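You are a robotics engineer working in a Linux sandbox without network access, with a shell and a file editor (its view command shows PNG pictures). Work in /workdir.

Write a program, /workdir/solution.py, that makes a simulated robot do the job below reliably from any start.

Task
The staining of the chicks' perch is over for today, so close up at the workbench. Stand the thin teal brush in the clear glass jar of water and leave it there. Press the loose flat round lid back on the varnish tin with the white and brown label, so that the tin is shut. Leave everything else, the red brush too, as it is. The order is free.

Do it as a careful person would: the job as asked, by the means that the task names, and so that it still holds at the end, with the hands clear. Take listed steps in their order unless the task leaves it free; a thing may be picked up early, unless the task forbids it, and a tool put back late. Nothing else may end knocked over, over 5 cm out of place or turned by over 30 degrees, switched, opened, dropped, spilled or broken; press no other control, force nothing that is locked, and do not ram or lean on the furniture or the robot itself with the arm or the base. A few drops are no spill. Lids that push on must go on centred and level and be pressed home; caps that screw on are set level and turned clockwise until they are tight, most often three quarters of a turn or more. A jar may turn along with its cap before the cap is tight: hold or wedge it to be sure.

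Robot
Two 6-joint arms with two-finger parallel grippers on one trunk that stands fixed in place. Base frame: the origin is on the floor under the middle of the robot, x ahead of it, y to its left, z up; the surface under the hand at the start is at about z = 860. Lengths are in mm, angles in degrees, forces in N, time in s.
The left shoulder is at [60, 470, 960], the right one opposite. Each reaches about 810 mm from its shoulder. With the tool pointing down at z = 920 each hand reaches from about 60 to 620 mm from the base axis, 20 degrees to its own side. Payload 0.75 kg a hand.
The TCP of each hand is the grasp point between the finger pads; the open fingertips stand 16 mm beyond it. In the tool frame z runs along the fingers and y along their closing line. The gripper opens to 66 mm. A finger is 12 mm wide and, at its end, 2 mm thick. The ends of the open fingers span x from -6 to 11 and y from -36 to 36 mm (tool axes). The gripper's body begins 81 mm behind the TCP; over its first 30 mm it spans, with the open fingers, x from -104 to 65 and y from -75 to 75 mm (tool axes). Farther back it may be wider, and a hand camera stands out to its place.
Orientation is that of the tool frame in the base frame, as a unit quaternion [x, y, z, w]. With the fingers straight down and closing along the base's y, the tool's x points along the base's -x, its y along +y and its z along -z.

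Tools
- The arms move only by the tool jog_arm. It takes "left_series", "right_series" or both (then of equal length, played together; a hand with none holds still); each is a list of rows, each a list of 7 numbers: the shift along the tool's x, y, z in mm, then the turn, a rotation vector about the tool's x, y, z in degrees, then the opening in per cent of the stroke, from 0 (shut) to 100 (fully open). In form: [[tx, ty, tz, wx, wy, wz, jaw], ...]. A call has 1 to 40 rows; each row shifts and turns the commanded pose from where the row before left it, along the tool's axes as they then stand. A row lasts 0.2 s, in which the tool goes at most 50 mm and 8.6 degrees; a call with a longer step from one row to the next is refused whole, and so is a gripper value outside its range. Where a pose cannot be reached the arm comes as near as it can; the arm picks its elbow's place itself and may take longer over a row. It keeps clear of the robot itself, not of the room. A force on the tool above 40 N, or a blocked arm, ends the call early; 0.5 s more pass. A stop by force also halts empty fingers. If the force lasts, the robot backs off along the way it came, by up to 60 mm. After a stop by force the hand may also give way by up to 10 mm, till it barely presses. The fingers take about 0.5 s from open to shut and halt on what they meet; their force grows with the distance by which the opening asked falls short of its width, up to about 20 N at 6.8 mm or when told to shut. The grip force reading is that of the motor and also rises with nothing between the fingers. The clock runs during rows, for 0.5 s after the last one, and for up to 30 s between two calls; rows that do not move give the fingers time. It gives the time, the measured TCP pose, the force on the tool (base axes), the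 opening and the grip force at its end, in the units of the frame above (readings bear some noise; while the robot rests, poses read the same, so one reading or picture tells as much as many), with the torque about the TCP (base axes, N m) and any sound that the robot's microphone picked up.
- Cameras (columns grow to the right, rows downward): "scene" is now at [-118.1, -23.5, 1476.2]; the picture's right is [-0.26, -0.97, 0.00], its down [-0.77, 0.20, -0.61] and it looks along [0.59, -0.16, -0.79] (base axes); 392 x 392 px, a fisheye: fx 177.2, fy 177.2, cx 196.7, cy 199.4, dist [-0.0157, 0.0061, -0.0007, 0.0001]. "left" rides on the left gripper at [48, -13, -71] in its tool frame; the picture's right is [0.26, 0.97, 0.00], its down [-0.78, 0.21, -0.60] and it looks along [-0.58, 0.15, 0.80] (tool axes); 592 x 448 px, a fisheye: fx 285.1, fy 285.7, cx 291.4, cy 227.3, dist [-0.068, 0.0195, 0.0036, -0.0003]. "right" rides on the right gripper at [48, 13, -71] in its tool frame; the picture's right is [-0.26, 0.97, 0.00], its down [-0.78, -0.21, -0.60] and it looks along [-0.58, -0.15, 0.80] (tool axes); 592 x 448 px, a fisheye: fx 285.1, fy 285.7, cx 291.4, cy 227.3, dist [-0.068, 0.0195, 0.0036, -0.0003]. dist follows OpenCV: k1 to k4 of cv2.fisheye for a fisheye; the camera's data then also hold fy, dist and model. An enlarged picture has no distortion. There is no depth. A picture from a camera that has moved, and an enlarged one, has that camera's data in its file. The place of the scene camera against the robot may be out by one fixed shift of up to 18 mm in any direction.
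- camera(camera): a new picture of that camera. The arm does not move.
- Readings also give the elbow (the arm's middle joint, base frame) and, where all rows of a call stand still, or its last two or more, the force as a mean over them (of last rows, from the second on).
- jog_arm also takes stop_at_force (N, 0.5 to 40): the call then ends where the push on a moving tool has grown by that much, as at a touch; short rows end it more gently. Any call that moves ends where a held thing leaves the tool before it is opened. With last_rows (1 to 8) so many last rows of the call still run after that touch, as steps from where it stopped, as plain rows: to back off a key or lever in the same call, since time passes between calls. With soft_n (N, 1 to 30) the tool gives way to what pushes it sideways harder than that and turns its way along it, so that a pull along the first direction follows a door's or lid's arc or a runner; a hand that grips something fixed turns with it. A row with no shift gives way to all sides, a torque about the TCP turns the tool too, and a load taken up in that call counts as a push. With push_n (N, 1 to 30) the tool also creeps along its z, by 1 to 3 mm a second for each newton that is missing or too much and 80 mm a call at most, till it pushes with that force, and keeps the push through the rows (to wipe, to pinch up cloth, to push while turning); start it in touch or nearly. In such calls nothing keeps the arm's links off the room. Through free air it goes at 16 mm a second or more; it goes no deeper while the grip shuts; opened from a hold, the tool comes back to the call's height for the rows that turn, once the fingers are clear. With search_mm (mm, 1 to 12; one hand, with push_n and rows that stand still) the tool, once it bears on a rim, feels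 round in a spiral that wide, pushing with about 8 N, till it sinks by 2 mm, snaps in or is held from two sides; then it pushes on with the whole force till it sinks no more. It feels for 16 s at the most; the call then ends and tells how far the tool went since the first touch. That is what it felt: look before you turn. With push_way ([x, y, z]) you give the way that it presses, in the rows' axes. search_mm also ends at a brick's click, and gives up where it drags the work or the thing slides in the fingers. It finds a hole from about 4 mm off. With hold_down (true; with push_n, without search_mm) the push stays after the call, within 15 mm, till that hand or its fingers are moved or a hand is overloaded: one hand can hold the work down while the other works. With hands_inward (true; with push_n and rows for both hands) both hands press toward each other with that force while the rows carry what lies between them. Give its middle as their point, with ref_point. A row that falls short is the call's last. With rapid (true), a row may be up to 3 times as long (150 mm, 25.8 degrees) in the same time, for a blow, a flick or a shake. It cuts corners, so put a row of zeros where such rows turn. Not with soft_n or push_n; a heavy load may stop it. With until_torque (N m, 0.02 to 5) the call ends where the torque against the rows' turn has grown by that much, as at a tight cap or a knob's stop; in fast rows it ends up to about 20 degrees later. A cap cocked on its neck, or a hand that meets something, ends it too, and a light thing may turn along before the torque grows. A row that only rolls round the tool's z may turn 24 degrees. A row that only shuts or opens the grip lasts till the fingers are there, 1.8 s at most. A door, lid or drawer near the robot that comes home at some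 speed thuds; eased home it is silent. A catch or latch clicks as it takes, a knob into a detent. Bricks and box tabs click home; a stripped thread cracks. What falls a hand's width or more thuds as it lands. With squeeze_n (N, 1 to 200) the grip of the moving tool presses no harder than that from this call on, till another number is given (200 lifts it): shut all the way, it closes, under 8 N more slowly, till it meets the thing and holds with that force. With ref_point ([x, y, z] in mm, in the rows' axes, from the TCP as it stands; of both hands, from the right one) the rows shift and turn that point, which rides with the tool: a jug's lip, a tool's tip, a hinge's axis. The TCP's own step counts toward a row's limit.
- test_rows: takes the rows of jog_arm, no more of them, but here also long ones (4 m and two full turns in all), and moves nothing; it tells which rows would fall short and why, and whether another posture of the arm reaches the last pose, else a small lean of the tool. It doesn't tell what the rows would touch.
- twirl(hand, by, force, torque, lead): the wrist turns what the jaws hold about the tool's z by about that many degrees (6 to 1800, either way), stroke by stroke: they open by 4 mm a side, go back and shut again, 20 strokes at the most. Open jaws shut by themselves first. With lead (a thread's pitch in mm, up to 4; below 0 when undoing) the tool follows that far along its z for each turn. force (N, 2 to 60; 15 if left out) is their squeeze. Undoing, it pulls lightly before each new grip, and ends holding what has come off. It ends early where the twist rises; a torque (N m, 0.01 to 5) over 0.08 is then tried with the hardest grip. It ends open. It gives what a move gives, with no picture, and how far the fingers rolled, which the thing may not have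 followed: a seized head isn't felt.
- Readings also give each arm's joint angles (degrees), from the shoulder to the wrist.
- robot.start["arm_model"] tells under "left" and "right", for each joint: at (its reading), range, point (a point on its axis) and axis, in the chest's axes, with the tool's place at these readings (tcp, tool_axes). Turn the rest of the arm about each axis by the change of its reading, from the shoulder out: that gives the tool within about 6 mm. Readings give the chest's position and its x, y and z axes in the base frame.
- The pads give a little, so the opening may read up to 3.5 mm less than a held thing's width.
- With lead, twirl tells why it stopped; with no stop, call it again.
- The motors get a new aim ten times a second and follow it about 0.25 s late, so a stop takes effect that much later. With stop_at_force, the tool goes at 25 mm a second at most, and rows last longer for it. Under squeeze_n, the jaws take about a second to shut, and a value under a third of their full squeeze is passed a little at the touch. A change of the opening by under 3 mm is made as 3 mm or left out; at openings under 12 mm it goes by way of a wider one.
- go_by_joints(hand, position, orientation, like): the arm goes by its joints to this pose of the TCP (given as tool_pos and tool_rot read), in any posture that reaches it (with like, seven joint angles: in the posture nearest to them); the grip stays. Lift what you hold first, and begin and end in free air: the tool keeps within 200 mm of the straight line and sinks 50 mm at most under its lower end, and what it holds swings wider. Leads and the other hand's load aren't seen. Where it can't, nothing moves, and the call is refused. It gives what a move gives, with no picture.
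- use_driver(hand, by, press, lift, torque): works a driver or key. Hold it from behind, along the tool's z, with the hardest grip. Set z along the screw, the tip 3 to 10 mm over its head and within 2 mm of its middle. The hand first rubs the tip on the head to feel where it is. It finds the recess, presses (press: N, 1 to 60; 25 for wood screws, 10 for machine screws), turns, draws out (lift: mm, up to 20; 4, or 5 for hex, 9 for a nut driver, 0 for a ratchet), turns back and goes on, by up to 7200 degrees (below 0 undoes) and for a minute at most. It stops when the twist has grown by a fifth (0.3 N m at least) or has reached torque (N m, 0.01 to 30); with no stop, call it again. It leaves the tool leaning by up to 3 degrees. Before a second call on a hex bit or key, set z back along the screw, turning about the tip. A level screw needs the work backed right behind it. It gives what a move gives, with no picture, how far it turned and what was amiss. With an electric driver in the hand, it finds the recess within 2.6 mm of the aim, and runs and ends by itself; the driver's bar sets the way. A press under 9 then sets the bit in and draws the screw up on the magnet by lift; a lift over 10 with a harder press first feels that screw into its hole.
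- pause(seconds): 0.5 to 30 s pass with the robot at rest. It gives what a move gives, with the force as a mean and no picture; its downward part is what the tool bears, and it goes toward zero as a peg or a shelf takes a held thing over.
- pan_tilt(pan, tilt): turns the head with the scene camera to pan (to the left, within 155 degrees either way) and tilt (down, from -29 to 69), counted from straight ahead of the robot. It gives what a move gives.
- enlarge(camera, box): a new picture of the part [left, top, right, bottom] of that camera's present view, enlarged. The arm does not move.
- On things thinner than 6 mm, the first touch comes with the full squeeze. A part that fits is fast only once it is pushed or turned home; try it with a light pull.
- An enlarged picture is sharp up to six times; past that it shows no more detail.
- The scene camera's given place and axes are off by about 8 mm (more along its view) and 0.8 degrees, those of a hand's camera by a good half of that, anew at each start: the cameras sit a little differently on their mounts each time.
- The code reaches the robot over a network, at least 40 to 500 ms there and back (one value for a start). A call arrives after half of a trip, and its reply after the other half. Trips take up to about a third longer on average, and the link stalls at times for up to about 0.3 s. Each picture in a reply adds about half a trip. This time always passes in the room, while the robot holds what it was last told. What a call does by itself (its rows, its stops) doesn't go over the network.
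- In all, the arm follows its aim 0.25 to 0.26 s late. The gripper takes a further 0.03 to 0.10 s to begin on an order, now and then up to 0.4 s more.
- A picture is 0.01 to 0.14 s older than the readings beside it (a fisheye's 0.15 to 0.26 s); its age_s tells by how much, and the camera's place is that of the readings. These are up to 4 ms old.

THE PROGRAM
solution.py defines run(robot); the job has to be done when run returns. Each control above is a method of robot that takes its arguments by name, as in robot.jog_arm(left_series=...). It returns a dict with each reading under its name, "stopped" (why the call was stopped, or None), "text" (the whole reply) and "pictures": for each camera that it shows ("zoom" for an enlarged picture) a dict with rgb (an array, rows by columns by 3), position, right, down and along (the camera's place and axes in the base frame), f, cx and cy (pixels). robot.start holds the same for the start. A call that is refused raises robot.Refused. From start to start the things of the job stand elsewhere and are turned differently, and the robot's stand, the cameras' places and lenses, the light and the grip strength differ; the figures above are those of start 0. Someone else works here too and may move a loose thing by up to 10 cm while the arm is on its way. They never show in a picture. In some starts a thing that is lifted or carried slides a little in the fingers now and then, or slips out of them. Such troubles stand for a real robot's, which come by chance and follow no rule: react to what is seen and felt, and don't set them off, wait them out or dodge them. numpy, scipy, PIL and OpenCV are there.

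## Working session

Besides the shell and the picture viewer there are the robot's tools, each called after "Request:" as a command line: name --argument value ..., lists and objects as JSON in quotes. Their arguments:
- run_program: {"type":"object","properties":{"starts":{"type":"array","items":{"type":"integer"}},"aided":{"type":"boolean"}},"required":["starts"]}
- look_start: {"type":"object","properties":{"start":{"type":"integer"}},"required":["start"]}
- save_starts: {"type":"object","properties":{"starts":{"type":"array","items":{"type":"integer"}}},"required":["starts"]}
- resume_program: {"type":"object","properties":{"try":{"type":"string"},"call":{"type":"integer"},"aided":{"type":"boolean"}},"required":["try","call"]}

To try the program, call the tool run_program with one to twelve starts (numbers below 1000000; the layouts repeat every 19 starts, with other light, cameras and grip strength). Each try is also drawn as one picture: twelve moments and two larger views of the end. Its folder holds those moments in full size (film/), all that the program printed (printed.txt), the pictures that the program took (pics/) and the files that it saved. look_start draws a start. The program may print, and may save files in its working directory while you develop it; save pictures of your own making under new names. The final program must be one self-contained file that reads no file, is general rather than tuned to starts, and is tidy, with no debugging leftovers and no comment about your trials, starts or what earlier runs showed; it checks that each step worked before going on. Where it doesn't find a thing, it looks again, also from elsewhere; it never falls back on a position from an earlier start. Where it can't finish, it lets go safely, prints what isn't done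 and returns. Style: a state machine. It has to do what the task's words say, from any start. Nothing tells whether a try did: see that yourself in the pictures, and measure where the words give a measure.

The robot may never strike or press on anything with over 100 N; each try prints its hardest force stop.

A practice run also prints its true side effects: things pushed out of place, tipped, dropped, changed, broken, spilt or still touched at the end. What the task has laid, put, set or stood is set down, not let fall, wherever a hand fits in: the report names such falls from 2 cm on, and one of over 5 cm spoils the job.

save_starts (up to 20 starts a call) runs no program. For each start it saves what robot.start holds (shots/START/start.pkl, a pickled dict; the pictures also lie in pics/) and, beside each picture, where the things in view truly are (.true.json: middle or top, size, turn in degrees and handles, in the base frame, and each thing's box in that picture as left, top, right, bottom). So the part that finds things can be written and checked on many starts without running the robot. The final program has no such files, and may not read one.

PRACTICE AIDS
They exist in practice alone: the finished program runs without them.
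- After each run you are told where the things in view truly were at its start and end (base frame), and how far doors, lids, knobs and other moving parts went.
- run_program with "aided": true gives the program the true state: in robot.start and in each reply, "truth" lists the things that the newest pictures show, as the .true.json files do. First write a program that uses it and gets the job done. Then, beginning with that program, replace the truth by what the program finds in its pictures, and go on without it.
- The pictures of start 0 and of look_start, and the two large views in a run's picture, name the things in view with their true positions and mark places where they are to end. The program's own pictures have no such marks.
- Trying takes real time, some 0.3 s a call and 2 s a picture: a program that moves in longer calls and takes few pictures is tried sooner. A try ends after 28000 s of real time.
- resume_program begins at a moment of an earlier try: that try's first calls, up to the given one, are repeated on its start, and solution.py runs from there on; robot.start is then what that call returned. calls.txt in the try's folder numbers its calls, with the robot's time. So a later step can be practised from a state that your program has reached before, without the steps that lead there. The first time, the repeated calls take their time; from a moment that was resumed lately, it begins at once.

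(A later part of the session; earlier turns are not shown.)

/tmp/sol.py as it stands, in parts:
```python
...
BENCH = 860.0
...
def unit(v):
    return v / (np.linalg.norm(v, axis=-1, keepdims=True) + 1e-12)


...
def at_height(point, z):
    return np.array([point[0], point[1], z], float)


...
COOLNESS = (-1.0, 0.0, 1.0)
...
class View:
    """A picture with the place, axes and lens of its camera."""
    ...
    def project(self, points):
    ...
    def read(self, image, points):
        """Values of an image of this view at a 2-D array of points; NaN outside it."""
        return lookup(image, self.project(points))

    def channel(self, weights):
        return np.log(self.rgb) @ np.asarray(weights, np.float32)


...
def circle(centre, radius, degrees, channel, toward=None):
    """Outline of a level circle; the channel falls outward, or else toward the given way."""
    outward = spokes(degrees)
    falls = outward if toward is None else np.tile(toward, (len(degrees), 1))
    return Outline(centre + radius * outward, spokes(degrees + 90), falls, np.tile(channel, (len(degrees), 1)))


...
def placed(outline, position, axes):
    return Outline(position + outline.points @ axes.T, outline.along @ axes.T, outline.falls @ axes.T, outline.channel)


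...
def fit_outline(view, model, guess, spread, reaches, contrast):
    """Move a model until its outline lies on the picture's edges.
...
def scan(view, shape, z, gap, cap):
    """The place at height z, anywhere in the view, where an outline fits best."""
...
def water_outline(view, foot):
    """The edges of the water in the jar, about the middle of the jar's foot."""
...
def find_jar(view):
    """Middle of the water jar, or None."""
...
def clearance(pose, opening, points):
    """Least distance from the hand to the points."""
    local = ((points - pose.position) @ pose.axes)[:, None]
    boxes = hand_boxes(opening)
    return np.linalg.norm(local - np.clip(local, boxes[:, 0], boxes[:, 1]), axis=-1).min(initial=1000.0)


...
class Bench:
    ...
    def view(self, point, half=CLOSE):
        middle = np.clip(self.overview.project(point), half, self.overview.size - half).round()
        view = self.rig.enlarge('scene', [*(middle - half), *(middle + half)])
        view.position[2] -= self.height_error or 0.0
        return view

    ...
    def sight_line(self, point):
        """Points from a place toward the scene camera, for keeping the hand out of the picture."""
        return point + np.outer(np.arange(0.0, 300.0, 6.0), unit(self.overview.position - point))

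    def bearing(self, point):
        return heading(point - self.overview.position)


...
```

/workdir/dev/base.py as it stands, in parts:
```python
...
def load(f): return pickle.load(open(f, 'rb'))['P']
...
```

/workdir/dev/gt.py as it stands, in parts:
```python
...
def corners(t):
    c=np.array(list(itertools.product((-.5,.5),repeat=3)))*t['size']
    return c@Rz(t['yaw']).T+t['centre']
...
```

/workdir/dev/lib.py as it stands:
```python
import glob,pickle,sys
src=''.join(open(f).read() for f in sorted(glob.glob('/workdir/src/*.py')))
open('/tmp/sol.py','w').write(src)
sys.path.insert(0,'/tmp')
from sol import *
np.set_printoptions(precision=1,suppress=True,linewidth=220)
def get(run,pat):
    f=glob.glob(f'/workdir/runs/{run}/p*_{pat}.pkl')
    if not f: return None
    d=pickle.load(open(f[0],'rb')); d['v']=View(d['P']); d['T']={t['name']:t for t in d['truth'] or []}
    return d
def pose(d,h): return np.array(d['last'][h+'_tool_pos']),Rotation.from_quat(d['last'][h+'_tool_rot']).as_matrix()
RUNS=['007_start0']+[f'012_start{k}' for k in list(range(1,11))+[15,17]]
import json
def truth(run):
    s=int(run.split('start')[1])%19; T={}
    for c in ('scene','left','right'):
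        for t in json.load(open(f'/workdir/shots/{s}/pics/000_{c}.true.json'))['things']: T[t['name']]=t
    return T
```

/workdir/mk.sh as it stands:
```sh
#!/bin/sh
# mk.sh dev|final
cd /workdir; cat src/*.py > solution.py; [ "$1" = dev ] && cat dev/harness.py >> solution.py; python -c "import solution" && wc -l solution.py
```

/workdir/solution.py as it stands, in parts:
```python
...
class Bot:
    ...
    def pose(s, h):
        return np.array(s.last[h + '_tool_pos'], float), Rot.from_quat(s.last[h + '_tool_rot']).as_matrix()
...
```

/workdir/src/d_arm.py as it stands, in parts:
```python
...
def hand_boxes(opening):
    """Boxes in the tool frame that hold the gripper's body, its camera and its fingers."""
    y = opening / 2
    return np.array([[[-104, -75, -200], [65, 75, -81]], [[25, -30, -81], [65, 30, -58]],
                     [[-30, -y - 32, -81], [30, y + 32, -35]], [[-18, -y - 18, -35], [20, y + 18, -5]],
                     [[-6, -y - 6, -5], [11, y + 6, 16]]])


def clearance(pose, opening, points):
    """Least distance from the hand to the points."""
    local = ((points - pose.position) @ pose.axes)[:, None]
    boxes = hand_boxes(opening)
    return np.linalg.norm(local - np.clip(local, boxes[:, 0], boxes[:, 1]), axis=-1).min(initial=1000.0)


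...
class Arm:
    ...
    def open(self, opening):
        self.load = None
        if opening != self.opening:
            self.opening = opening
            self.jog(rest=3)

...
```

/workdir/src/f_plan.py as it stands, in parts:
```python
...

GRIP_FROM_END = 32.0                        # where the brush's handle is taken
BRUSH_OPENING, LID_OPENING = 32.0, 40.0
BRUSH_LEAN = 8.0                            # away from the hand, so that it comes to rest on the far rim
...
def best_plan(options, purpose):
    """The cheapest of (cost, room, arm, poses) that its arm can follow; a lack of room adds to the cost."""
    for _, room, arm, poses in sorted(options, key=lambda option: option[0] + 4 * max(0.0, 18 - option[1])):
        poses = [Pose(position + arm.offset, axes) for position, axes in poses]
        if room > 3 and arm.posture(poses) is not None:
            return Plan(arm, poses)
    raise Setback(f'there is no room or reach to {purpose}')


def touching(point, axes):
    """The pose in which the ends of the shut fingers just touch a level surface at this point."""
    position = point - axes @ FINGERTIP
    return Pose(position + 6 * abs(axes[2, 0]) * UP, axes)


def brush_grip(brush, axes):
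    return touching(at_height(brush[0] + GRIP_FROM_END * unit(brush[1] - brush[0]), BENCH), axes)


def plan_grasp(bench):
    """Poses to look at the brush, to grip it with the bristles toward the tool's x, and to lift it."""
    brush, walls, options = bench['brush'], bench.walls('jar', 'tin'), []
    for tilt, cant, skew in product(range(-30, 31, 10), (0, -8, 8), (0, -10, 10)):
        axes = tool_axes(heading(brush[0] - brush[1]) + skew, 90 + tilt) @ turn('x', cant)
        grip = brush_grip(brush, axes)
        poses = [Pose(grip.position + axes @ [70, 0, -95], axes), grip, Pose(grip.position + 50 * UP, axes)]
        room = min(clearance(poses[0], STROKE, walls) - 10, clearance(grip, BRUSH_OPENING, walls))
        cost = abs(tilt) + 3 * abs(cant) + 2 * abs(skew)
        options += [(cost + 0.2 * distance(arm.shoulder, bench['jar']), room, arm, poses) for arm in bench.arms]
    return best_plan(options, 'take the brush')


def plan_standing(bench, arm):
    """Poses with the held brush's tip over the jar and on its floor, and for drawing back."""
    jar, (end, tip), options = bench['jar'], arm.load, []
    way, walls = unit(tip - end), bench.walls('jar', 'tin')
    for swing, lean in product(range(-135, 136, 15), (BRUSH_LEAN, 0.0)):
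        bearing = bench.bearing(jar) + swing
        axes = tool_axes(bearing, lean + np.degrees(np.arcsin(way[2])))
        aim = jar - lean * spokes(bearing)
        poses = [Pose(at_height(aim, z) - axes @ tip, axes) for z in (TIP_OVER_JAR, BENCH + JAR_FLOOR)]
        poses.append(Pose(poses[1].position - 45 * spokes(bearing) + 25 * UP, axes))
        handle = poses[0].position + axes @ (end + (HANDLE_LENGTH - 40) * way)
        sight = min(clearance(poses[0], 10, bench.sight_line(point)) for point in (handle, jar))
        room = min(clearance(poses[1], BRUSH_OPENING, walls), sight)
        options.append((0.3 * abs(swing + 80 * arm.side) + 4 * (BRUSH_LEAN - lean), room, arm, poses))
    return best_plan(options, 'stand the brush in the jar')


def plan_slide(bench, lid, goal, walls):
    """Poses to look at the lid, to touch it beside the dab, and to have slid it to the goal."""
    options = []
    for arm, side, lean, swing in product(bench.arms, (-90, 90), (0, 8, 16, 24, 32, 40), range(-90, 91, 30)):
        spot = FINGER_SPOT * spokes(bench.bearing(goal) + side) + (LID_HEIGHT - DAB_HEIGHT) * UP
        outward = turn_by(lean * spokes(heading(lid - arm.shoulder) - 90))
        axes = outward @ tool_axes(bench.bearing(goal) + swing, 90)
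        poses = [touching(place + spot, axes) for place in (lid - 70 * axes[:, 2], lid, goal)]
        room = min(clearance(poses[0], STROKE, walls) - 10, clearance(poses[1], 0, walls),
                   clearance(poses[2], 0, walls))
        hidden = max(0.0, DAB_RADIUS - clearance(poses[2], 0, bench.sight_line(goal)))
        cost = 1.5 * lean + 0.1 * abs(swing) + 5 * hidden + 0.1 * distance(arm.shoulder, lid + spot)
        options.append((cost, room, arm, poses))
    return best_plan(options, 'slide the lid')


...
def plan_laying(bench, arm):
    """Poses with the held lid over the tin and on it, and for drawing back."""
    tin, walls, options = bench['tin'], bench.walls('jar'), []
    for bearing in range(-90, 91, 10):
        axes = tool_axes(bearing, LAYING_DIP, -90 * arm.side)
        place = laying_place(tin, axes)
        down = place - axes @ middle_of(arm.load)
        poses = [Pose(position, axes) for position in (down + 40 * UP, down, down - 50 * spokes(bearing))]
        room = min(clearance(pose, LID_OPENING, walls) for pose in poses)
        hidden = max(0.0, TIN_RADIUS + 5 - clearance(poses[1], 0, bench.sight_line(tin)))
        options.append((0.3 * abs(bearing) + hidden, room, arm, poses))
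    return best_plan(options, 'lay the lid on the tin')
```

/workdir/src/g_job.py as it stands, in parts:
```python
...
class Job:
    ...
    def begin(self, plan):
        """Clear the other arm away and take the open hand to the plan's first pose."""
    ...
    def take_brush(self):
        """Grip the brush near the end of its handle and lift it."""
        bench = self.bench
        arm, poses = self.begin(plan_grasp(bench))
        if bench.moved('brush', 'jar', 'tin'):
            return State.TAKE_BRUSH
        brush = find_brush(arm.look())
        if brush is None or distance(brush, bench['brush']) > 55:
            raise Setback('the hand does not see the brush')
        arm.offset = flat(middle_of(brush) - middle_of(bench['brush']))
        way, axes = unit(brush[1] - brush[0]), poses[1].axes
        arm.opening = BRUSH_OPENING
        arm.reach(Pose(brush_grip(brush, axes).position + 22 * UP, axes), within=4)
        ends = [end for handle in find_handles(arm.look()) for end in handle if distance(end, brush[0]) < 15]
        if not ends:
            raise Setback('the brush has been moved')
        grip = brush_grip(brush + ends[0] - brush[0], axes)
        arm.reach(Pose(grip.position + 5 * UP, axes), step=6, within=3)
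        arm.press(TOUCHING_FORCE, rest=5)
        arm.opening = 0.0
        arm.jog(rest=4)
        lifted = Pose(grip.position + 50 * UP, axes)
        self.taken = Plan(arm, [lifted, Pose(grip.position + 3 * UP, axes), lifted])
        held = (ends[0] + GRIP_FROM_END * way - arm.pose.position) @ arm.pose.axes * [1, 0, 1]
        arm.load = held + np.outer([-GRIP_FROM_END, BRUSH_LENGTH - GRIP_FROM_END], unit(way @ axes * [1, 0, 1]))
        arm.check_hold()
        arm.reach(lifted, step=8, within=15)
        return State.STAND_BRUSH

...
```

View /workdir/v/a.png

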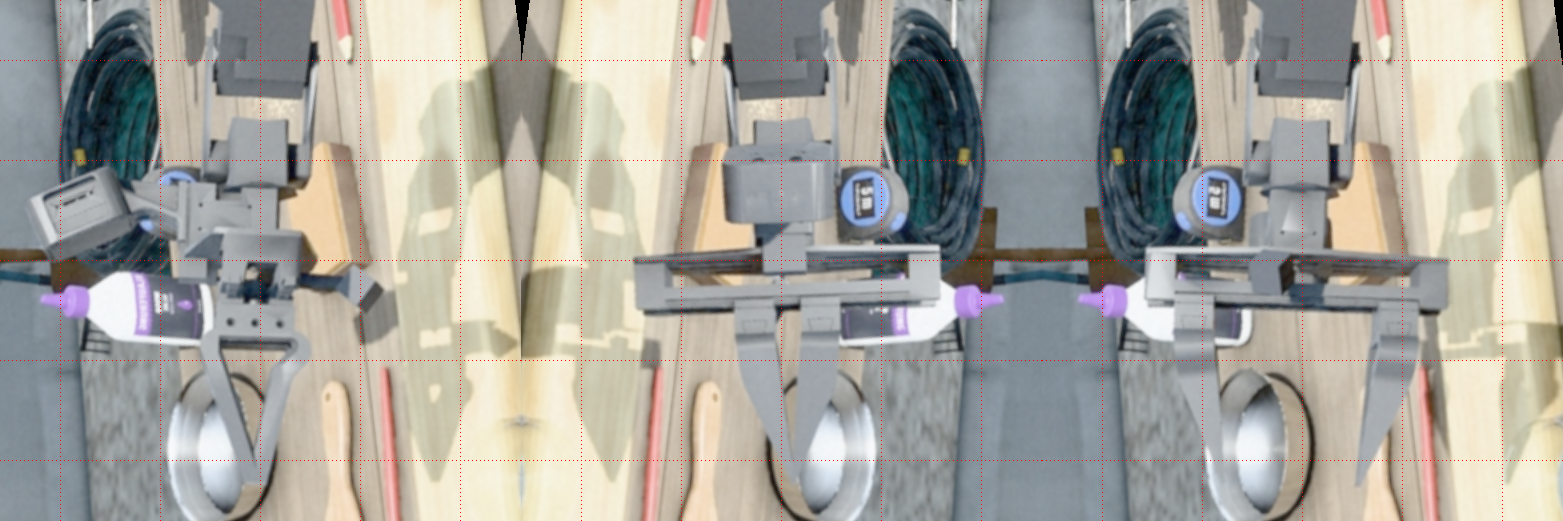

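```bash
cd /workdir && python - <<'E'
d=open('src/d_arm.py').read()
i=d.index('    """Boxes in the tool frame'); j=d.index('def clearance')
d=d[:i]+'''    """Boxes in the tool frame that hold the hand, each as its two opposite corners."""
    y = opening / 2
    return np.array([[[-35, -35, -260], [35, 35, -110]],            # wrist
                     [[-114, -28, -155], [0, 28, -102]],            # block on the back of the hand
                     [[-26, -75, -116], [26, 75, -80]],             # rail of the fingers
                     [[20, -30, -104], [66, 30, -66]],              # camera
                     [[-29, -y - 28, -80], [29, y + 28, -35]],      # fingers, from root to tip
                     [[-19, -y - 20, -35], [20, y + 20, -5]],
                     [[-6, -y - 6, -5], [11, y + 6, 16]]])


'''+d[j:]
open('src/d_arm.py','w').write(d)
f=open('src/f_plan.py').read()
f=f.replace('''def plan_slide(bench, lid, goal, walls):''','''def plan_slide(bench, lid, goal, walls):''').replace("product(bench.arms, (-90, 90), (0, 8, 16, 24, 32, 40), range(-90, 91, 30))","product(bench.arms, (-70, 70), range(-8, 41, 8), range(-90, 91, 15))").replace("cost = 1.5 * lean +","cost = 1.5 * abs(lean) +")
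open('src/f_plan.py','w').write(f)
E
time python dev/plans.py
```

```text
0 l az90 dip90 q[0, 72, 133] | l az-65 dip8 q[-86, -28, 81] | r az8 dip90 q[0, 71, 45] | r az0 dip30 q[-58, 79, -132] | r az50 dip4 q[-60, -61, 125] | r az-41 dip90 q[0, 92, 68]
1 l az46 dip70 q[-20, 73, 118] | l az-50 dip-12 q[-43, -50, 39] | r az62 dip74 q[1, 53, 50] | r az0 dip30 q[-58, 82, -143] | r az80 dip4 q[-58, -52, 132] | l az-53 dip74 q[1, 85, 39]
2 l az-55 dip70 q[-3, 44, 8] | l az-63 dip-12 q[-39, -47, 35] | r az55 dip82 q[0, 60, 150] | r az0 dip30 q[-58, 79, -132] | r az50 dip4 q[-48, -55, 119] | r az-35 dip90 q[0, 97, 64]
3 l az-86 dip90 q[0, 74, -31] | l az-64 dip8 q[-85, -28, 80] | r az-121 dip82 q[0, 92, -2] | r az0 dip30 q[-58, 80, -137] | r az60 dip4 q[-52, -57, 122] | r az-31 dip90 q[0, 98, 68]
4 l az11 dip90 q[0, 74, 53] | l az-73 dip8 q[89, 30, -94] | r az55 dip82 q[0, 60, 150] | r az0 dip30 q[-58, 79, -132] | r az50 dip4 q[-43, -53, 117] | r az-35 dip90 q[0, 95, 67]
5 l az-22 dip82 q[-6, 67, 133] | l az-59 dip8 q[-84, -27, 79] | r az-121 dip82 q[0, 92, 103] | r az0 dip30 q[-58, 80, -137] | r az50 dip4 q[-43, -51, 118] | r az-31 dip90 q[0, 104, 62]
6 l az-87 dip80 q[9, 71, -59] | l az-71 dip-2 q[-55, -32, 51] | r az15 dip90 q[0, 74, 41] | r az0 dip30 q[-58, 80, -137] | r az50 dip4 q[-37, -51, 113] | r az-34 dip90 q[0, 96, 68]
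7 l az92 dip90 q[0, 75, 147] | l az-72 dip8 q[86, 35, -90] | r az10 dip90 q[0, 73, 37] | r az0 dip30 q[-63, 74, -134] | r az50 dip4 q[-58, -60, 124] | r az-38 dip90 q[0, 97, 61]
8 l az165 dip90 q[0, 72, -168] | l az-61 dip8 q[-83, -26, 79] | r az62 dip74 q[1, 53, 50] | r az0 dip30 q[-58, 82, -143] | r az70 dip4 q[-50, -49, 125] | r az49 dip74 q[1, 85, 62]
9 l az-63 dip60 q[32, 37, -63] | FAIL stand the brush in the jar | r az9 dip90 q[0, 82, 45] | r az0 dip30 q[-62, 77, -145] | r az60 dip4 q[-54, -56, 124] | r az-29 dip90 q[0, 103, 64]
10 l az-179 dip90 q[0, 74, -133] | l az-76 dip8 q[85, 33, -89] | r az51 dip82 q[1, 59, 47] | r az0 dip30 q[-56, 79, -128] | r az50 dip4 q[-58, -60, 124] | r az-38 dip90 q[0, 96, 62]
11 l az53 dip90 q[0, 77, 91] | l az-74 dip8 q[-89, -27, 84] | r az8 dip90 q[0, 71, 45] | r az0 dip30 q[-58, 79, -132] | r az50 dip4 q[-49, -55, 121] | r az-34 dip90 q[0, 100, 62]
12 l az4 dip70 q[-20, 53, 63] | l az-62 dip-12 q[-46, -49, 42] | r az17 dip90 q[0, 77, 34] | r az0 dip30 q[-63, 75, -139] | r az50 dip4 q[-47, -52, 120] | r az-32 dip90 q[0, 107, 60]
13 l az-100 dip90 q[0, 74, -53] | l az-74 dip8 q[88, 31, -92] | r az51 dip74 q[1, 49, 151] | r az0 dip30 q[-56, 79, -128] | r az50 dip4 q[-51, -57, 121] | r az-38 dip90 q[0, 93, 68]
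14 l az7 dip90 q[0, 72, 34] | l az-54 dip8 q[-85, -28, 80] | r az15 dip90 q[0, 74, 41] | r az0 dip30 q[-58, 80, -137] | r az50 dip4 q[-37, -51, 113] | r az-34 dip90 q[0, 96, 68]
15 l az9 dip69 q[-22, 76, 60] | l az-63 dip-12 q[-45, -48, 41] | r az50 dip74 q[1, 51, 50] | r az0 dip30 q[-63, 74, -134] | r az60 dip4 q[-52, -55, 123] | r az-29 dip90 q[0, 104, 64]
16 l az-81 dip90 q[0, 73, -50] | l az-76 dip8 q[86, 32, -91] | r az8 dip90 q[0, 71, 45] | r az0 dip30 q[-58, 79, -132] | r az50 dip4 q[-55, -57, 124] | r az-36 dip90 q[0, 100, 60]
17 l az-101 dip80 q[6, 73, -37] | l az-63 dip-2 q[-55, -34, 51] | r az51 dip82 q[1, 59, 47] | r az0 dip30 q[-56, 79, -128] | r az50 dip4 q[-61, -60, 127] | r az-37 dip90 q[0, 101, 58]
18 l az-80 dip90 q[0, 72, -48] | l az-59 dip8 q[-85, -29, 80] | r az59 dip74 q[1, 51, 55] | r az0 dip30 q[-58, 80, -137] | r az60 dip4 q[-40, -51, 116] | r az-41 dip90 q[0, 103, 82]
real	0m12.872s
user	0m13.002s
sys	0m0.056s
```

```bash
cd /workdir && python - <<'E'
f=open('src/f_plan.py').read()
f=f.replace("GRIP_FROM_END = 32.0                        # where the brush's handle is taken\n","GRIPS_FROM_END = (38.0, 48.0, 58.0)         # where the brush's handle may be taken\n")
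f=f.replace("BRUSH_OPENING, LID_OPENING = 32.0, 40.0","BRUSH_OPENING, LID_OPENING = 26.0, 40.0").replace("18 - option[1]","15 - option[1]")
i=f.index('def brush_grip'); j=f.index('def plan_grasp'); f=f[:i]+f[j:]
f=f.replace("for tilt, cant, skew in product(range","for from_end, tilt, cant, skew in product(GRIPS_FROM_END, range")
f=f.replace("grip = brush_grip(brush, axes)","grip = touching(at_height(brush[0] + from_end * unit(brush[1] - brush[0]), BENCH), axes)")
f=f.replace("cost = abs(tilt) + 3 * abs(cant) + 2 * abs(skew)","cost = 0.7 * from_end + tilt ** 2 / 10 + 3 * abs(cant) + 2 * abs(skew)")
f=f.replace('''        room = min(clearance(poses[1], BRUSH_OPENING, walls), sight)
        options.append((0.3 * abs(swing + 80 * arm.side) + 4 * (BRUSH_LEAN - lean), room, arm, poses))''','''        cost = 0.3 * abs(swing + 80 * arm.side) + 4 * (BRUSH_LEAN - lean) + 4 * max(0.0, 25 - sight)
        options.append((cost, clearance(poses[1], BRUSH_OPENING, walls), arm, poses))''')
f=f.replace('''        hidden = max(0.0, TIN_RADIUS + 5 - clearance(poses[1], 0, bench.sight_line(tin)))
        options.append((0.3 * abs(bearing) + hidden, room, arm, poses))''','''        options.append((abs(bearing - bench.bearing(tin) + 40 * arm.side), room, arm, poses))''')
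f=f.replace('''"""Poses with the held lid over the tin and on it, and for drawing back."""''','''"""Poses with the held lid over the tin and on it, and for drawing back; the hand stays beside the view."""''')
open('src/f_plan.py','w').write(f)
g=open('src/g_job.py').read()
g=g.replace('''        arm, poses = self.begin(plan_grasp(bench))
''','''        arm, (_, (position, axes), _) = self.begin(plan_grasp(bench))
        from_end = position - arm.offset - bench['brush'][0]
''')
g=g.replace("way, axes = unit(brush[1] - brush[0]), poses[1].axes","way = unit(brush[1] - brush[0])")
g=g.replace("Pose(brush_grip(brush, axes).position + 22 * UP, axes)","Pose(brush[0] + from_end + 22 * UP, axes)")
g=g.replace("grip = brush_grip(brush + ends[0] - brush[0], axes)","grip = Pose(ends[0] + from_end, axes)")
g=g.replace('''        held = (ends[0] + GRIP_FROM_END * way - arm.pose.position) @ arm.pose.axes * [1, 0, 1]
        arm.load = held + np.outer([-GRIP_FROM_END, BRUSH_LENGTH - GRIP_FROM_END], unit(way @ axes * [1, 0, 1]))
''','''        arm.load = (ends[0] + np.outer([0, BRUSH_LENGTH], way) - arm.pose.position) @ axes * [1, 0, 1]
''')
open('src/g_job.py','w').write(g)
E
python dev/plans.py | cut -d'|' -f1,2,5; ./mk.sh dev
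```

```text
0 l az90 dip90 q[0, 72, 134] | l az-80 dip8 q[88, 49, -97] | r az10 dip4 q[65, -65, 53] 
1 l az46 dip80 q[-10, 72, 109] | l az-65 dip-2 q[-75, -59, 66] | r az40 dip4 q[41, -44, 60] 
2 l az-55 dip80 q[-1, 59, 6] | l az-93 dip-2 q[-82, -70, 73] | r az20 dip4 q[40, -52, 65] 
3 l az-86 dip90 q[0, 74, -32] | l az-79 dip8 q[88, 49, -97] | r az20 dip4 q[55, -58, 57] 
4 l az11 dip90 q[0, 74, 54] | l az-88 dip8 q[85, 51, -91] | r az20 dip4 q[48, -55, 61] 
5 l az68 dip90 q[0, 76, 128] | l az-74 dip8 q[90, 49, -99] | r az20 dip4 q[39, -50, 65] 
6 l az-87 dip80 q[9, 71, -59] | l az-101 dip-2 q[-82, -67, 75] | r az20 dip4 q[52, -57, 59] 
7 l az92 dip90 q[0, 75, 147] | l az-72 dip8 q[86, 35, -90] | r az20 dip4 q[26, -48, 73] 
8 l az165 dip90 q[0, 72, -168] | l az-76 dip8 q[90, 47, -99] | r az40 dip4 q[28, -43, 70] 
9 l az-63 dip80 q[6, 61, -34] | l az-61 dip-2 q[-67, -42, 62] | r az30 dip4 q[25, -47, 74] 
10 l az-179 dip90 q[0, 75, -133] | l az-91 dip8 q[82, 53, -87] | r az20 dip4 q[28, -48, 72] 
11 l az53 dip90 q[0, 78, 92] | l az-89 dip8 q[86, 48, -93] | r az20 dip4 q[34, -49, 68] 
12 l az4 dip90 q[0, 74, 41] | l az-62 dip8 q[-88, -33, 82] | r az20 dip4 q[34, -48, 67] 
13 l az-100 dip90 q[0, 74, -54] | l az-89 dip8 q[84, 52, -90] | r az20 dip4 q[46, -54, 61] 
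14 l az7 dip90 q[0, 72, 34] | l az-54 dip8 q[-85, -28, 80] | r az20 dip4 q[52, -57, 59] 
15 l az-13 dip80 q[-8, 77, 48] | l az-78 dip-2 q[-76, -56, 69] | r az30 dip4 q[28, -47, 71] 
16 l az-81 dip90 q[0, 73, -50] | l az-91 dip8 q[83, 52, -89] | r az20 dip4 q[27, -48, 72] 
17 l az-101 dip80 q[6, 73, -38] | l az-93 dip-2 q[-82, -70, 73] | r az20 dip4 q[15, -46, 80] 
18 l az-80 dip90 q[0, 72, -49] | l az-59 dip8 q[-85, -29, 80] | r az30 dip4 q[42, -51, 63] 
1228 solution.py
```

Request:
run_program --starts '[0]' --aided true

```text
start 0: the program ran to its end; ended at 483 s after 451 calls; force stops 0; side effects: none; picture: runs/014_start0/film.png
truly, at the start (base frame, mm): teal brush middle [302.0, 244.0, 865.0], turned -90.0 degrees; water jar middle [415.0, 93.0, 915.0], turned 65.0 degrees; wood varnish tin middle [408.0, -257.0, 918.0], turned 91.0 degrees; lid middle [290.0, -140.0, 862.0], turned -90.0 degrees; short perch rail middle [535.0, 360.0, 879.0], turned -89.0 degrees; stain cup middle [560.0, -70.0, 896.0], turned -90.0 degrees; open stain tin middle [550.0, -440.0, 918.0], turned -90.0 degrees; right bench drawer middle [416.0, -190.0, 730.0], slid to 0.0 (shut 0.0, open 330.0)
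truly, at the end (base frame, mm): teal brush middle [416.0, 120.0, 963.0], turned -59.0 degrees; water jar middle [415.0, 93.0, 915.0], turned 65.0 degrees; wood varnish tin middle [408.0, -257.0, 918.0], turned 91.0 degrees; open stain tin middle [550.0, -440.0, 918.0], turned -90.0 degrees; short perch rail middle [535.0, 360.0, 879.0], turned -89.0 degrees; lid middle [239.0, -154.0, 862.0], turned -87.0 degrees
truly, parts that move: right bench drawer slides from 0 (shut) to 330 (open) mm: 0 at the start, 0 to 0 on the way, 0 at the end; middle bench drawer slides from 0 (shut) to 330 (open) mm: 0 at the start, 0 to 0 on the way, 0 at the end
 93.9, 1172.1] F [-13.3, 7.4, -4.7] w 6.2 br=[426, 83, 1106, -3, 89, 1006]
#430 pic scene enlarge<view<track
      find_jar [411.9, 98.0, 915.0]
#431 pic scene enlarge<view<track
      find_tin [405.0, -250.5, 918.5]
#432 pic scene enlarge<view<stand_brush br=[426, 83, 1106, -4, 89, 1006]
      find_held_brush [[417.2, 86.6, 1013.8], [0.0, -0.0, -1.0]]
      find_jar [412.8, 98.2, 915.0]
#433 t462.7 l jog<reach<stand_brush  [415.4, 109.2, 1151.0] F [14.4, -9.7, 1.1] w 6.2 br=[425, 99, 1085, 7, 89, 985]
#434 t463.8 l jog<reach<stand_brush  [409.9, 112.0, 1162.5] F [13.8, -10.0, 1.6] w 6.2 br=[420, 101, 1096, -7, 90, 997]
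#435 t465.0 l jog<reach<stand_brush  [408.2, 113.0, 1163.3] F [15.5, -7.8, 1.3] w 6.2 br=[419, 102, 1097, -6, 89, 997]
#436 pic scene enlarge<view<stand_brush
      find_held_brush [[410.0, 104.7, 1004.7], [0.0, -0.0, -1.0]]
      find_jar [412.8, 98.4, 915.0]
#437 t469.9 l jog<reach<stand_brush  [406.2, 116.7, 1042.0] F [2.2, -2.2, 6.7] w 6.2 br=[422, 105, 976, -9, 89, 877]
#438 t471.2 l jog<reach<stand_brush  [407.7, 115.8, 1030.7] F [-2.9, 1.1, 7.1] w 6.2 br=[422, 105, 965, -6, 89, 865]
#439 t472.4 l jog<reach<stand_brush  [409.2, 115.0, 1030.2] F [-10.4, 4.0, 8.4] w 6.2 br=[423, 104, 965, -4, 89, 865]
#440 t474.0 l jog<open<stand_brush  [409.7, 114.6, 1021.7] F [-3.7, 2.1, 3.6] w 26.4 br=[413, 120, 963, -43, 96, 865]
#441 t476.4 l jog<stand_brush<w  [404.8, 154.7, 1034.7] F [13.7, -7.5, -4.7] w 26.4 br=[416, 120, 963, -59, 100, 865]
STATE survey
#442 t477.2 l travel<park<survey  [399.9, 156.5, 1055.5] F [9.4, -3.2, -5.2] w 26.4
#443 t478.9 l travel<park<survey  [343.4, 257.1, 1089.3] F [-0.1, -1.9, -8.6] w 26.4
#444 t480.7 l travel<park<survey  [304.0, 468.7, 1149.6] F [0.7, -0.6, -9.4] w 26.4
#445 t482.3 l jog<open<park  [304.0, 469.7, 1150.4] F [0.9, -0.3, -10.0] w 66.0
#446 pic scene enlarge<view<track
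      find_tin [405.0, -250.5, 918.5]
#447 pic scene enlarge<view<track
      find_jar None
#448 pic scene enlarge<view<sweep
      find_jar [413.1, 97.0, 915.0]
#449 pic scene enlarge<view<search
      find_jar [411.8, 95.7, 915.0]
#450 pic scene enlarge<view<track
      find_lid [238.3, -148.2, 859.6]
#451 pic scene enlarge<view<survey
      brush_in_jar 1.0
Not done: the lid is not pressed home on the varnish tin.
END {'survey': 10, 'slide_lid_out': 8, 'pinch_lid': 7, 'lay_lid': 7, 'recover': 8} {'br': [416, 120, 963, -59, 100, 865], 'jar': [415, 93, 915, 65, 0], 'tin': [408, -257, 918, 91, 0], 'lid': [239, -154, 862, -87, 0, 860]}
```

```bash
cd /workdir && grep -v '^#\|^ \|STATE' runs/014_start0/printed.txt | cut -c1-200 | uniq -c; sed -n '25,125p' runs/014_start0/printed.txt | grep -v 'pic scene enlarge<view<[a-z_]*$' | cut -c1-170
```

```text
      7 lay_lid: go_by_joints was refused: it found no way there; nothing moved
      1 slide_lid_out: tried too often
      1 Not done: the lid is not pressed home on the varnish tin.
      1 END {'survey': 10, 'slide_lid_out': 8, 'pinch_lid': 7, 'lay_lid': 7, 'recover': 8} {'br': [416, 120, 963, -59, 100, 865], 'jar': [415, 93, 915, 65, 0], 'tin': [408, -257, 918, 91, 0], 'lid': [239, -15
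      find_edge 209.7
  PLAN slide the lid right cost/room [58.9, 22.1] z [0.0, 0.0, -10.0] q [53.3, 8.4, 100.8, -0.0, 70.8, 44.8] off [0.0, 0.0, 0.0]
#17 t9.3 r travel<begin<touch_lid  [286.7, -168.1, 1036.8] F [1.8, 2.1, 7.1] w 66.0
#18 t10.3 r travel<begin<touch_lid  [290.8, -161.2, 948.4] F [-0.1, -1.4, 3.1] w 66.0
#19 t11.5 r jog<begin<touch_lid  [290.5, -161.1, 947.4] F [-1.2, -3.0, 2.3] w 66.0
      find_lid [289.2, -134.3, 859.7]
      find_tin None
      find_tin None
      find_tin None
      find_tin None
      find_jar [411.9, 98.0, 915.0]
#26 pic right enlarge<look<fix_lid
      find_mount_error [0.0, 0.4, 1.4]
      find_lid [291.9, -132.4, 862.9]
      find_lid [289.6, -134.4, 859.1]
#28 t16.0 r jog<reach<touch_lid  [294.3, -157.7, 891.2] F [2.1, 2.8, 6.8] w 0.0
#29 t17.2 r jog<reach<touch_lid  [294.6, -158.5, 888.5] F [2.6, 3.4, 7.3] w 0.0
      find_lid [288.7, -134.2, 860.1]
#31 t19.7 r jog<press<touch_lid 4.0 [294.9, -157.9, 879.1] F [3.8, 5.7, 9.9] w 0.0 lid=[290, -139, 862, -90, 0, 859]
      find_lid [288.3, -133.7, 860.9]
#33 t22.8 r jog<press<slide_lid 4.0 [266.1, -158.6, 879.5] F [10.9, 9.1, 8.8] w 0.0 lid=[262, -141, 862, -90, 0, 860]
      find_lid [262.1, -134.9, 859.0]
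#35 t25.5 r jog<press<slide_lid 4.0 [241.9, -158.0, 879.3] F [12.8, 9.6, 8.7] w 0.0 lid=[238, -140, 862, -90, 0, 860]
      find_lid [237.5, -134.4, 859.7]
#37 t27.2 r jog<press<slide_lid 4.0 [235.7, -158.3, 879.3] F [9.9, 7.3, 8.5] w 0.0 lid=[232, -141, 862, -90, 0, 860]
      find_lid [231.1, -134.6, 860.0]
#39 t29.4 r jog<slide_lid_out<w  [227.4, -162.2, 923.5] F [0.4, -3.0, -9.9] w 0.0 lid=[230, -141, 862, -90, 0, 860]
      find_lid [229.5, -135.3, 859.8]
STATE pinch_lid
  PLAN pinch the lid right cost/room [77.5, 172.2] z [8.7, 0.0, -5.0] q [105.9, 16.1, 119.6, -58.1, 78.9, -133.2] off [4.2, 1.4, 0.0]
#41 t31.3 r jog<open<begin  [227.3, -161.9, 925.1] F [-1.2, -2.7, -9.8] w 65.6
#42 t32.4 r travel<begin<pinch_lid  [225.1, -166.7, 1030.0] F [3.6, 8.0, -0.9] w 65.6
#43 t34.4 r travel<begin<pinch_lid  [185.8, -176.9, 1038.8] F [3.2, 13.6, 4.1] w 65.6
#44 t36.3 r travel<begin<pinch_lid  [140.4, -145.9, 1057.9] F [0.9, 2.5, 5.4] w 65.6
#45 t37.6 r travel<begin<pinch_lid  [136.8, -134.0, 915.2] F [1.8, -1.3, 3.6] w 65.6
#46 t38.8 r jog<begin<pinch_lid  [137.0, -134.2, 914.7] F [2.2, -0.7, 3.2] w 65.6
      find_lid [230.0, -135.3, 859.2]
#48 pic right enlarge<look<fix_lid
      find_lid [220.4, -124.9, 859.7]
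      find_lid [230.1, -135.3, 859.2]
#50 t40.9 r jog<reach<pinch_lid  [139.1, -128.8, 873.2] F [1.8, -12.9, 4.7] w 39.6
#51 t42.0 r jog<reach<pinch_lid  [140.7, -125.1, 872.3] F [2.0, -12.5, 4.0] w 39.6
#52 pic right enlarge<look<fix_lid
      find_lid [220.6, -126.5, 858.3]
      find_lid [230.0, -135.3, 859.2]
#54 t44.5 r jog<reach<pinch_lid  [173.2, -121.5, 865.9] F [-3.5, 4.5, 6.3] w 39.6
#55 t45.7 r jog<reach<pinch_lid  [175.0, -124.0, 864.8] F [-0.6, 5.1, 4.1] w 39.6
#56 t46.9 r jog<reach<pinch_lid  [175.1, -124.4, 864.5] F [-2.3, 5.3, 4.2] w 39.6
#57 t48.2 r jog<pinch_lid<w  [175.0, -126.7, 864.3] F [0.4, -0.8, -4.2] w 25.6
#58 t49.6 r jog<pinch_lid<w  [175.3, -125.6, 871.0] F [-1.0, 9.3, -3.5] w 8.8 lid=[232, -140, 866, -91, 5, 859]
#59 t52.4 r jog<reach<pinch_lid  [173.0, -130.4, 932.3] F [2.3, -1.6, -8.4] w 2.4 lid=[225, -145, 910, -90, 29, 883]
STATE lay_lid
  PLAN lay the lid on the tin right cost/room [4.1, 306.2] z [9.8, 1.7, -0.7] q [70.0, -12.3, 151.3, 69.0, -67.7, 52.1] off [-7.8, 8.1, -0.0]
#60 t53.6 r travel<lay_lid<w  [175.3, -147.3, 1064.6] F [-3.2, 9.4, 0.3] w 2.4 lid=[225, -151, 1036, -91, 40, 988]
#61 t54.7 r travel<lay_lid<w  [145.4, -156.4, 1093.1] F [-3.5, 9.8, 5.7] w 2.4 lid=[180, -143, 1054, -130, 85, 980]
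#62 t55.9 r travel<lay_lid<w  [104.9, -132.9, 1083.8] F [-3.2, 10.9, 7.3] w 2.4 lid=[125, -109, 1043, -171, 121, 979]
#63 t57.6 r travel<lay_lid<w  [90.4, -71.1, 1076.4] F [0.0, 2.1, 7.8] w 2.4 lid=[100, -28, 1043, 143, 128, 983]
lay_lid: go_by_joints was refused: it found no way there; nothing moved
STATE recover
#65 t59.5 r travel<put_back<recover  [104.1, -129.2, 1081.8] F [0.9, 12.5, 3.8] w 2.4 lid=[130, -100, 1038, -176, 121, 973]
#66 t60.6 r travel<put_back<recover  [145.2, -158.4, 1089.8] F [3.5, -9.5, -8.4] w 2.4 lid=[186, -139, 1048, -130, 86, 975]
#67 t61.7 r travel<put_back<recover  [176.4, -148.2, 1063.7] F [3.4, -10.6, -5.1] w 2.4 lid=[232, -147, 1033, -86, 41, 983]
#68 t62.9 r travel<put_back<recover  [173.8, -129.9, 935.0] F [2.5, -11.5, 0.9] w 2.4 lid=[232, -140, 909, -85, 30, 878]
#69 t65.9 r jog<reach<put_back  [173.2, -121.4, 880.0] F [-1.9, -0.4, 7.7] w 5.8 lid=[237, -133, 870, -86, 9, 859]
#70 t67.0 r jog<reach<put_back  [172.9, -122.3, 877.9] F [-3.0, 5.3, 7.9] w 6.2 lid=[237, -133, 869, -85, 8, 859]
#71 t68.2 r jog<reach<put_back  [173.0, -124.9, 875.5] F [-1.3, 6.7, 7.1] w 6.4 lid=[238, -135, 868, -84, 7, 860]
#72 t70.6 r jog<open<put_back  [173.2, -124.9, 875.6] F [0.0, 1.6, -0.6] w 25.6 lid=[237, -135, 863, -84, 2, 860]
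#73 t72.6 r jog<reach<put_back  [142.7, -134.2, 863.2] F [5.2, -11.2, 4.7] w 25.6 lid=[237, -136, 862, -83, 0, 860]
#74 t74.0 r jog<reach<put_back  [141.4, -130.8, 865.5] F [3.4, -9.5, -0.2] w 25.6
#75 t75.9 r jog<draw_back<recover  [107.9, -131.1, 879.5] F [2.6, -2.5, -8.3] w 25.6
#76 t77.2 r travel<park<recover  [107.1, -129.4, 1032.1] F [-5.6, 10.7, 0.9] w 25.6
#77 t79.1 r travel<park<recover  [293.1, -296.9, 1072.8] F [0.3, -1.0, -9.6] w 25.6
#78 t80.9 r travel<park<recover  [303.4, -470.3, 1150.2] F [-0.9, 0.6, -9.4] w 25.6
#79 t82.5 r jog<open<park  [303.4, -470.4, 1151.3] F [0.4, -0.1, -9.7] w 65.6
STATE survey
      find_tin [405.0, -250.5, 918.5]
      find_jar [411.9, 98.0, 915.0]
      find_lid [236.4, -129.6, 859.7]
      brush_in_jar 0.0
STATE slide_lid_out
```

```bash
cd /workdir && cat >> dev/lib.py <<'E'
def pic(run,n):
    f=glob.glob(f'/workdir/runs/{run}/p{n:03d}_*.pkl')[0]; return loadpic(f)
def loadpic(f):
    d=pickle.load(open(f,'rb')); d['P']['rgb']=cv2.imdecode(d['P']['rgb'],1); d['v']=View(d['P'])
    if 'scene' in f: d['v'].position[2]-=d['dz'] or 0
    return d
E
cat > show.py <<'E'
"""show.py cols H run:n,n,n run:n ..."""
import sys,glob,pickle,cv2,numpy as np
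cols,H=int(sys.argv[1]),int(sys.argv[2]); ims=[]
for a in sys.argv[3:]:
    r,ns=a.split(':')
    for n in ns.split(','):
        f=sorted(glob.glob(f'/workdir/runs/{r}/p{int(n):03d}_*.pkl'))[-1]; im=cv2.imdecode(pickle.load(open(f,'rb'))['P']['rgb'],1)[...,::-1]
        im=cv2.resize(im,(H,H),interpolation=cv2.INTER_AREA if H<len(im) else cv2.INTER_CUBIC); cv2.putText(im,f.split('/')[-2]+':'+n,(3,14),0,.45,(0,255,255),1); ims.append(im)
ims+=[ims[0]*0]*(-len(ims)%cols)
cv2.imwrite('/workdir/v/a.png',np.vstack([np.hstack(ims[k:k+cols]) for k in range(0,len(ims),cols)]))
E
python show.py 4 392 014_start0:432,436,447,451,33,37,48,52; grep -A45 'STATE take_brush' runs/014_start0/printed.txt | grep -v 'pic scene enlarge<view<[a-z_]*$' | cut -c1-170 | head -34
```

```text
STATE take_brush
  PLAN take the brush left cost/room [129.4, 84.3] z [-0.0, 0.0, -10.0] q [43.3, -3.0, 110.8, -0.0, 72.2, 133.4] off [0.0, 0.0, 0.0]
#411 t438.3 l travel<begin<take_brush  [292.6, 251.6, 1040.7] F [1.7, 0.1, 6.5] w 66.0
#412 t439.3 l travel<begin<take_brush  [299.9, 245.0, 971.6] F [-0.9, 0.6, 3.7] w 66.0
#413 t440.5 l jog<begin<take_brush  [299.9, 245.0, 970.6] F [0.0, 0.7, 4.8] w 66.0
      find_brush [[299.6, 348.8, 865.0], [299.9, 149.8, 865.0]]
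      find_jar [411.9, 97.9, 915.0]
      find_tin [405.0, -250.5, 918.5]
#417 pic left enlarge<look<take_brush
      find_mount_error None
      find_brush [[296.1, 346.2, 865.0], [308.0, 147.6, 865.0]]
#418 t443.8 l jog<reach<take_brush  [296.3, 310.0, 892.4] F [9.1, -7.5, 0.3] w 26.0
#419 t444.9 l jog<reach<take_brush  [295.2, 312.3, 895.0] F [11.4, -9.1, -1.1] w 26.0
#420 pic left enlarge<look<take_brush
#421 t446.6 l jog<reach<take_brush  [299.5, 311.6, 888.7] F [1.2, -1.3, 8.0] w 26.0
#422 t448.0 l jog<reach<take_brush  [298.4, 314.3, 882.4] F [1.7, -2.7, 7.2] w 26.0
#423 t449.8 l jog<press<take_brush 1.5 [299.1, 313.7, 880.1] F [1.5, -1.0, 7.0] w 26.0
#424 t451.5 l jog<take_brush<w  [297.9, 314.5, 879.1] F [1.2, -1.2, 5.0] w 6.8 br=[294, 245, 865, -92, 2, 858]
#425 t453.7 l jog<reach<take_brush  [294.6, 316.3, 914.3] F [-0.3, -0.3, -11.3] w 6.8 br=[290, 247, 892, -93, 7, 876]
STATE stand_brush
  PLAN stand the brush in the jar left cost/room [4.1, 33.0] z [1.8, -9.7, -1.4] q [29.6, 2.3, 99.0, 89.1, 49.1, -98.0] off [2.3, -2.4, 0.0]
#426 t455.0 l travel<stand_brush<w  [290.2, 319.4, 1031.0] F [9.0, -5.8, 6.9] w 6.8 br=[291, 247, 1024, -93, 19, 1007]
#427 t457.1 l travel<stand_brush<w  [317.5, 178.1, 1086.6] F [-10.8, 5.0, -5.9] w 6.2 br=[252, 162, 1063, -175, 75, 1031]
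#428 t459.3 l travel<stand_brush<w  [410.1, 96.8, 1170.0] F [-13.6, 5.4, -4.1] w 6.2 br=[421, 87, 1104, 2, 89, 1004]
#429 t460.5 l jog<reach<stand_brush  [414.8, 93.9, 1172.1] F [-13.3, 7.4, -4.7] w 6.2 br=[426, 83, 1106, -3, 89, 1006]
      find_jar [411.9, 98.0, 915.0]
      find_tin [405.0, -250.5, 918.5]
#432 pic scene enlarge<view<stand_brush br=[426, 83, 1106, -4, 89, 1006]
      find_held_brush [[417.2, 86.6, 1013.8], [0.0, -0.0, -1.0]]
      find_jar [412.8, 98.2, 915.0]
#433 t462.7 l jog<reach<stand_brush  [415.4, 109.2, 1151.0] F [14.4, -9.7, 1.1] w 6.2 br=[425, 99, 1085, 7, 89, 985]
#434 t463.8 l jog<reach<stand_brush  [409.9, 112.0, 1162.5] F [13.8, -10.0, 1.6] w 6.2 br=[420, 101, 1096, -7, 90, 997]
#435 t465.0 l jog<reach<stand_brush  [408.2, 113.0, 1163.3] F [15.5, -7.8, 1.3] w 6.2 br=[419, 102, 1097, -6, 89, 997]
      find_held_brush [[410.0, 104.7, 1004.7], [0.0, -0.0, -1.0]]Traceback (most recent call last):
  File "/workdir/show.py", line 7, in <module>
    f=sorted(glob.glob(f'/workdir/runs/{r}/p{int(n):03d}_*.pkl'))[-1]; im=cv2.imdecode(pickle.load(open(f,'rb'))['P']['rgb'],1)[...,::-1]
      ~~~~~~~~~~~~~~~~~~~~~~~~~~~~~~~~~~~~~~~~~~~~~~~~~~~~~~~~~~~^^^^
IndexError: list index out of range
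```

View /workdir/v/a.png

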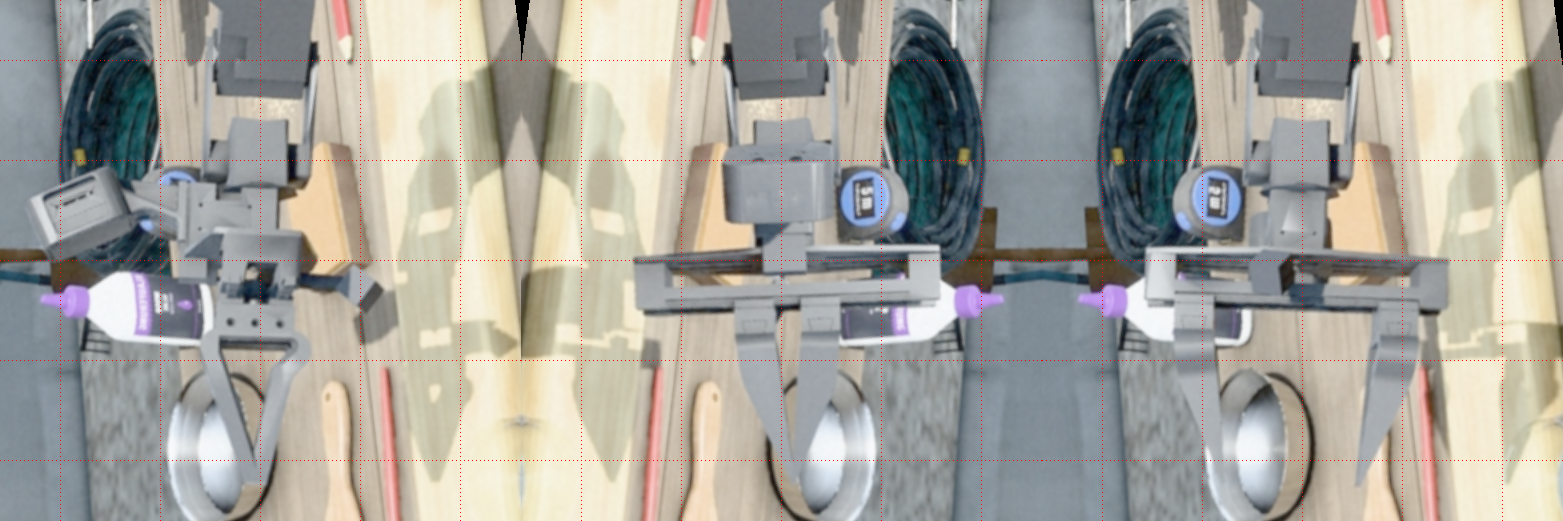

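```bash
cd /workdir && python show.py 4 392 014_start0:417,420,436,447,38,26,48,52
```

```text
(no output)
```

View /workdir/v/a.png

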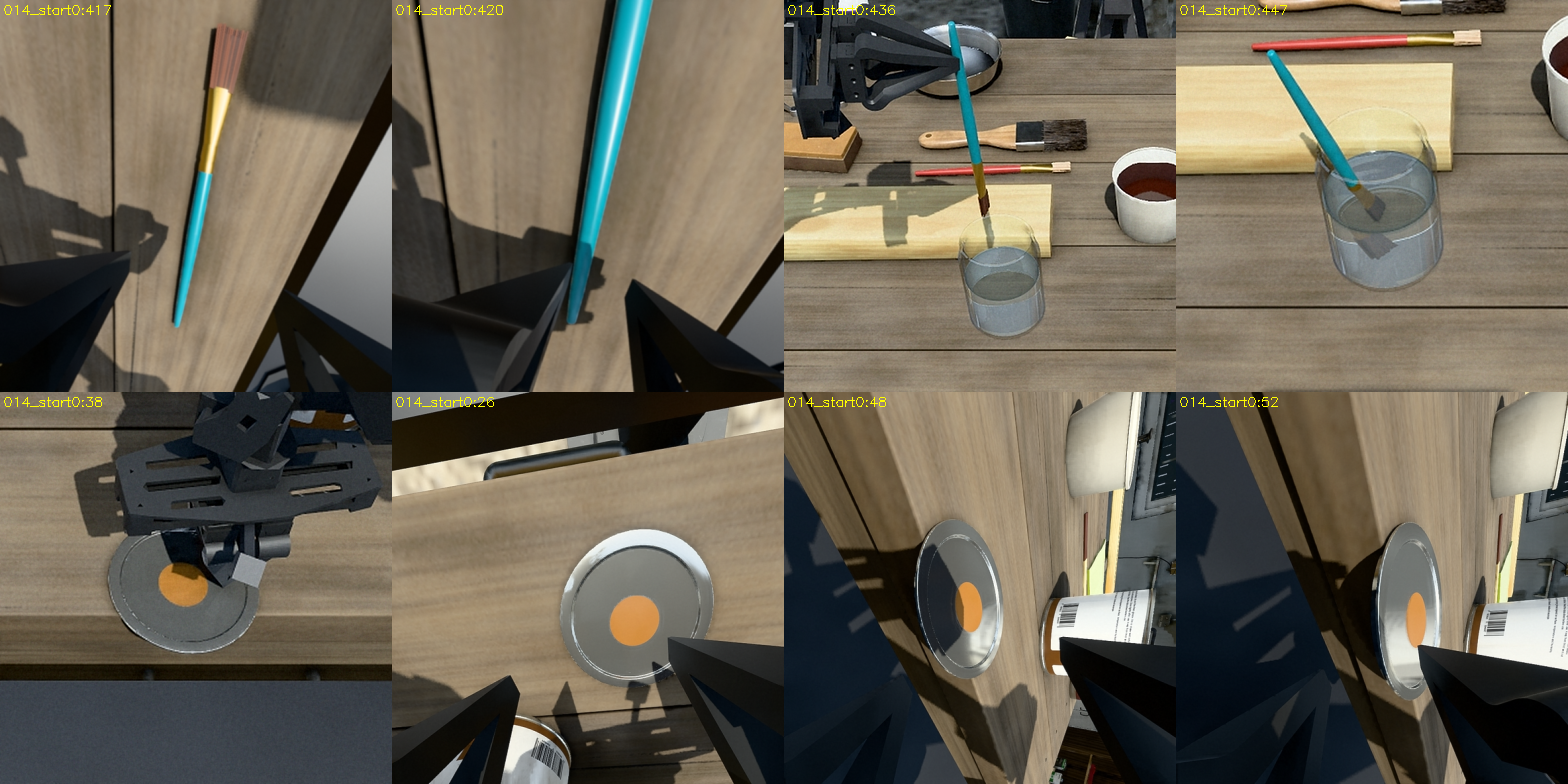

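```bash
cd /workdir && cat > /tmp/t2.py <<'E'
import sys,time; sys.path.insert(0,'dev')
from lib import *
ims=[]
for n in (447,449):
    d=pic('014_start0',n); v=d['v']; foot=scan(v,water_outline,BENCH,4.,.2); print(foot,find_jar(v))
    o=water_outline(v,foot); x,held=fit_outline(v,lambda y: placed(o, at_height(y, BENCH), np.eye(3)), foot[:2], 10.0,(6,3),.07); print(x,held.mean())
    im=cv2.cvtColor(np.clip(128+200*v.channel(COOLNESS),0,255).astype(np.uint8),cv2.COLOR_GRAY2BGR)
    for p,h in zip(v.project(at_height(x,860)+o.points),held): cv2.circle(im,tuple(int(a) for a in p),1,(0,255,0) if h else (0,0,255),-1)
    ims.append(im)
cv2.imwrite('v/a.png',np.hstack(ims))
E
python /tmp/t2.py
```

```text
[410.1  97.9 860. ] None
[411.3  97. ] 0.25
[410.1  97.9 860. ] [411.8  95.7 915. ]
[411.8  95.7] 0.4375
```

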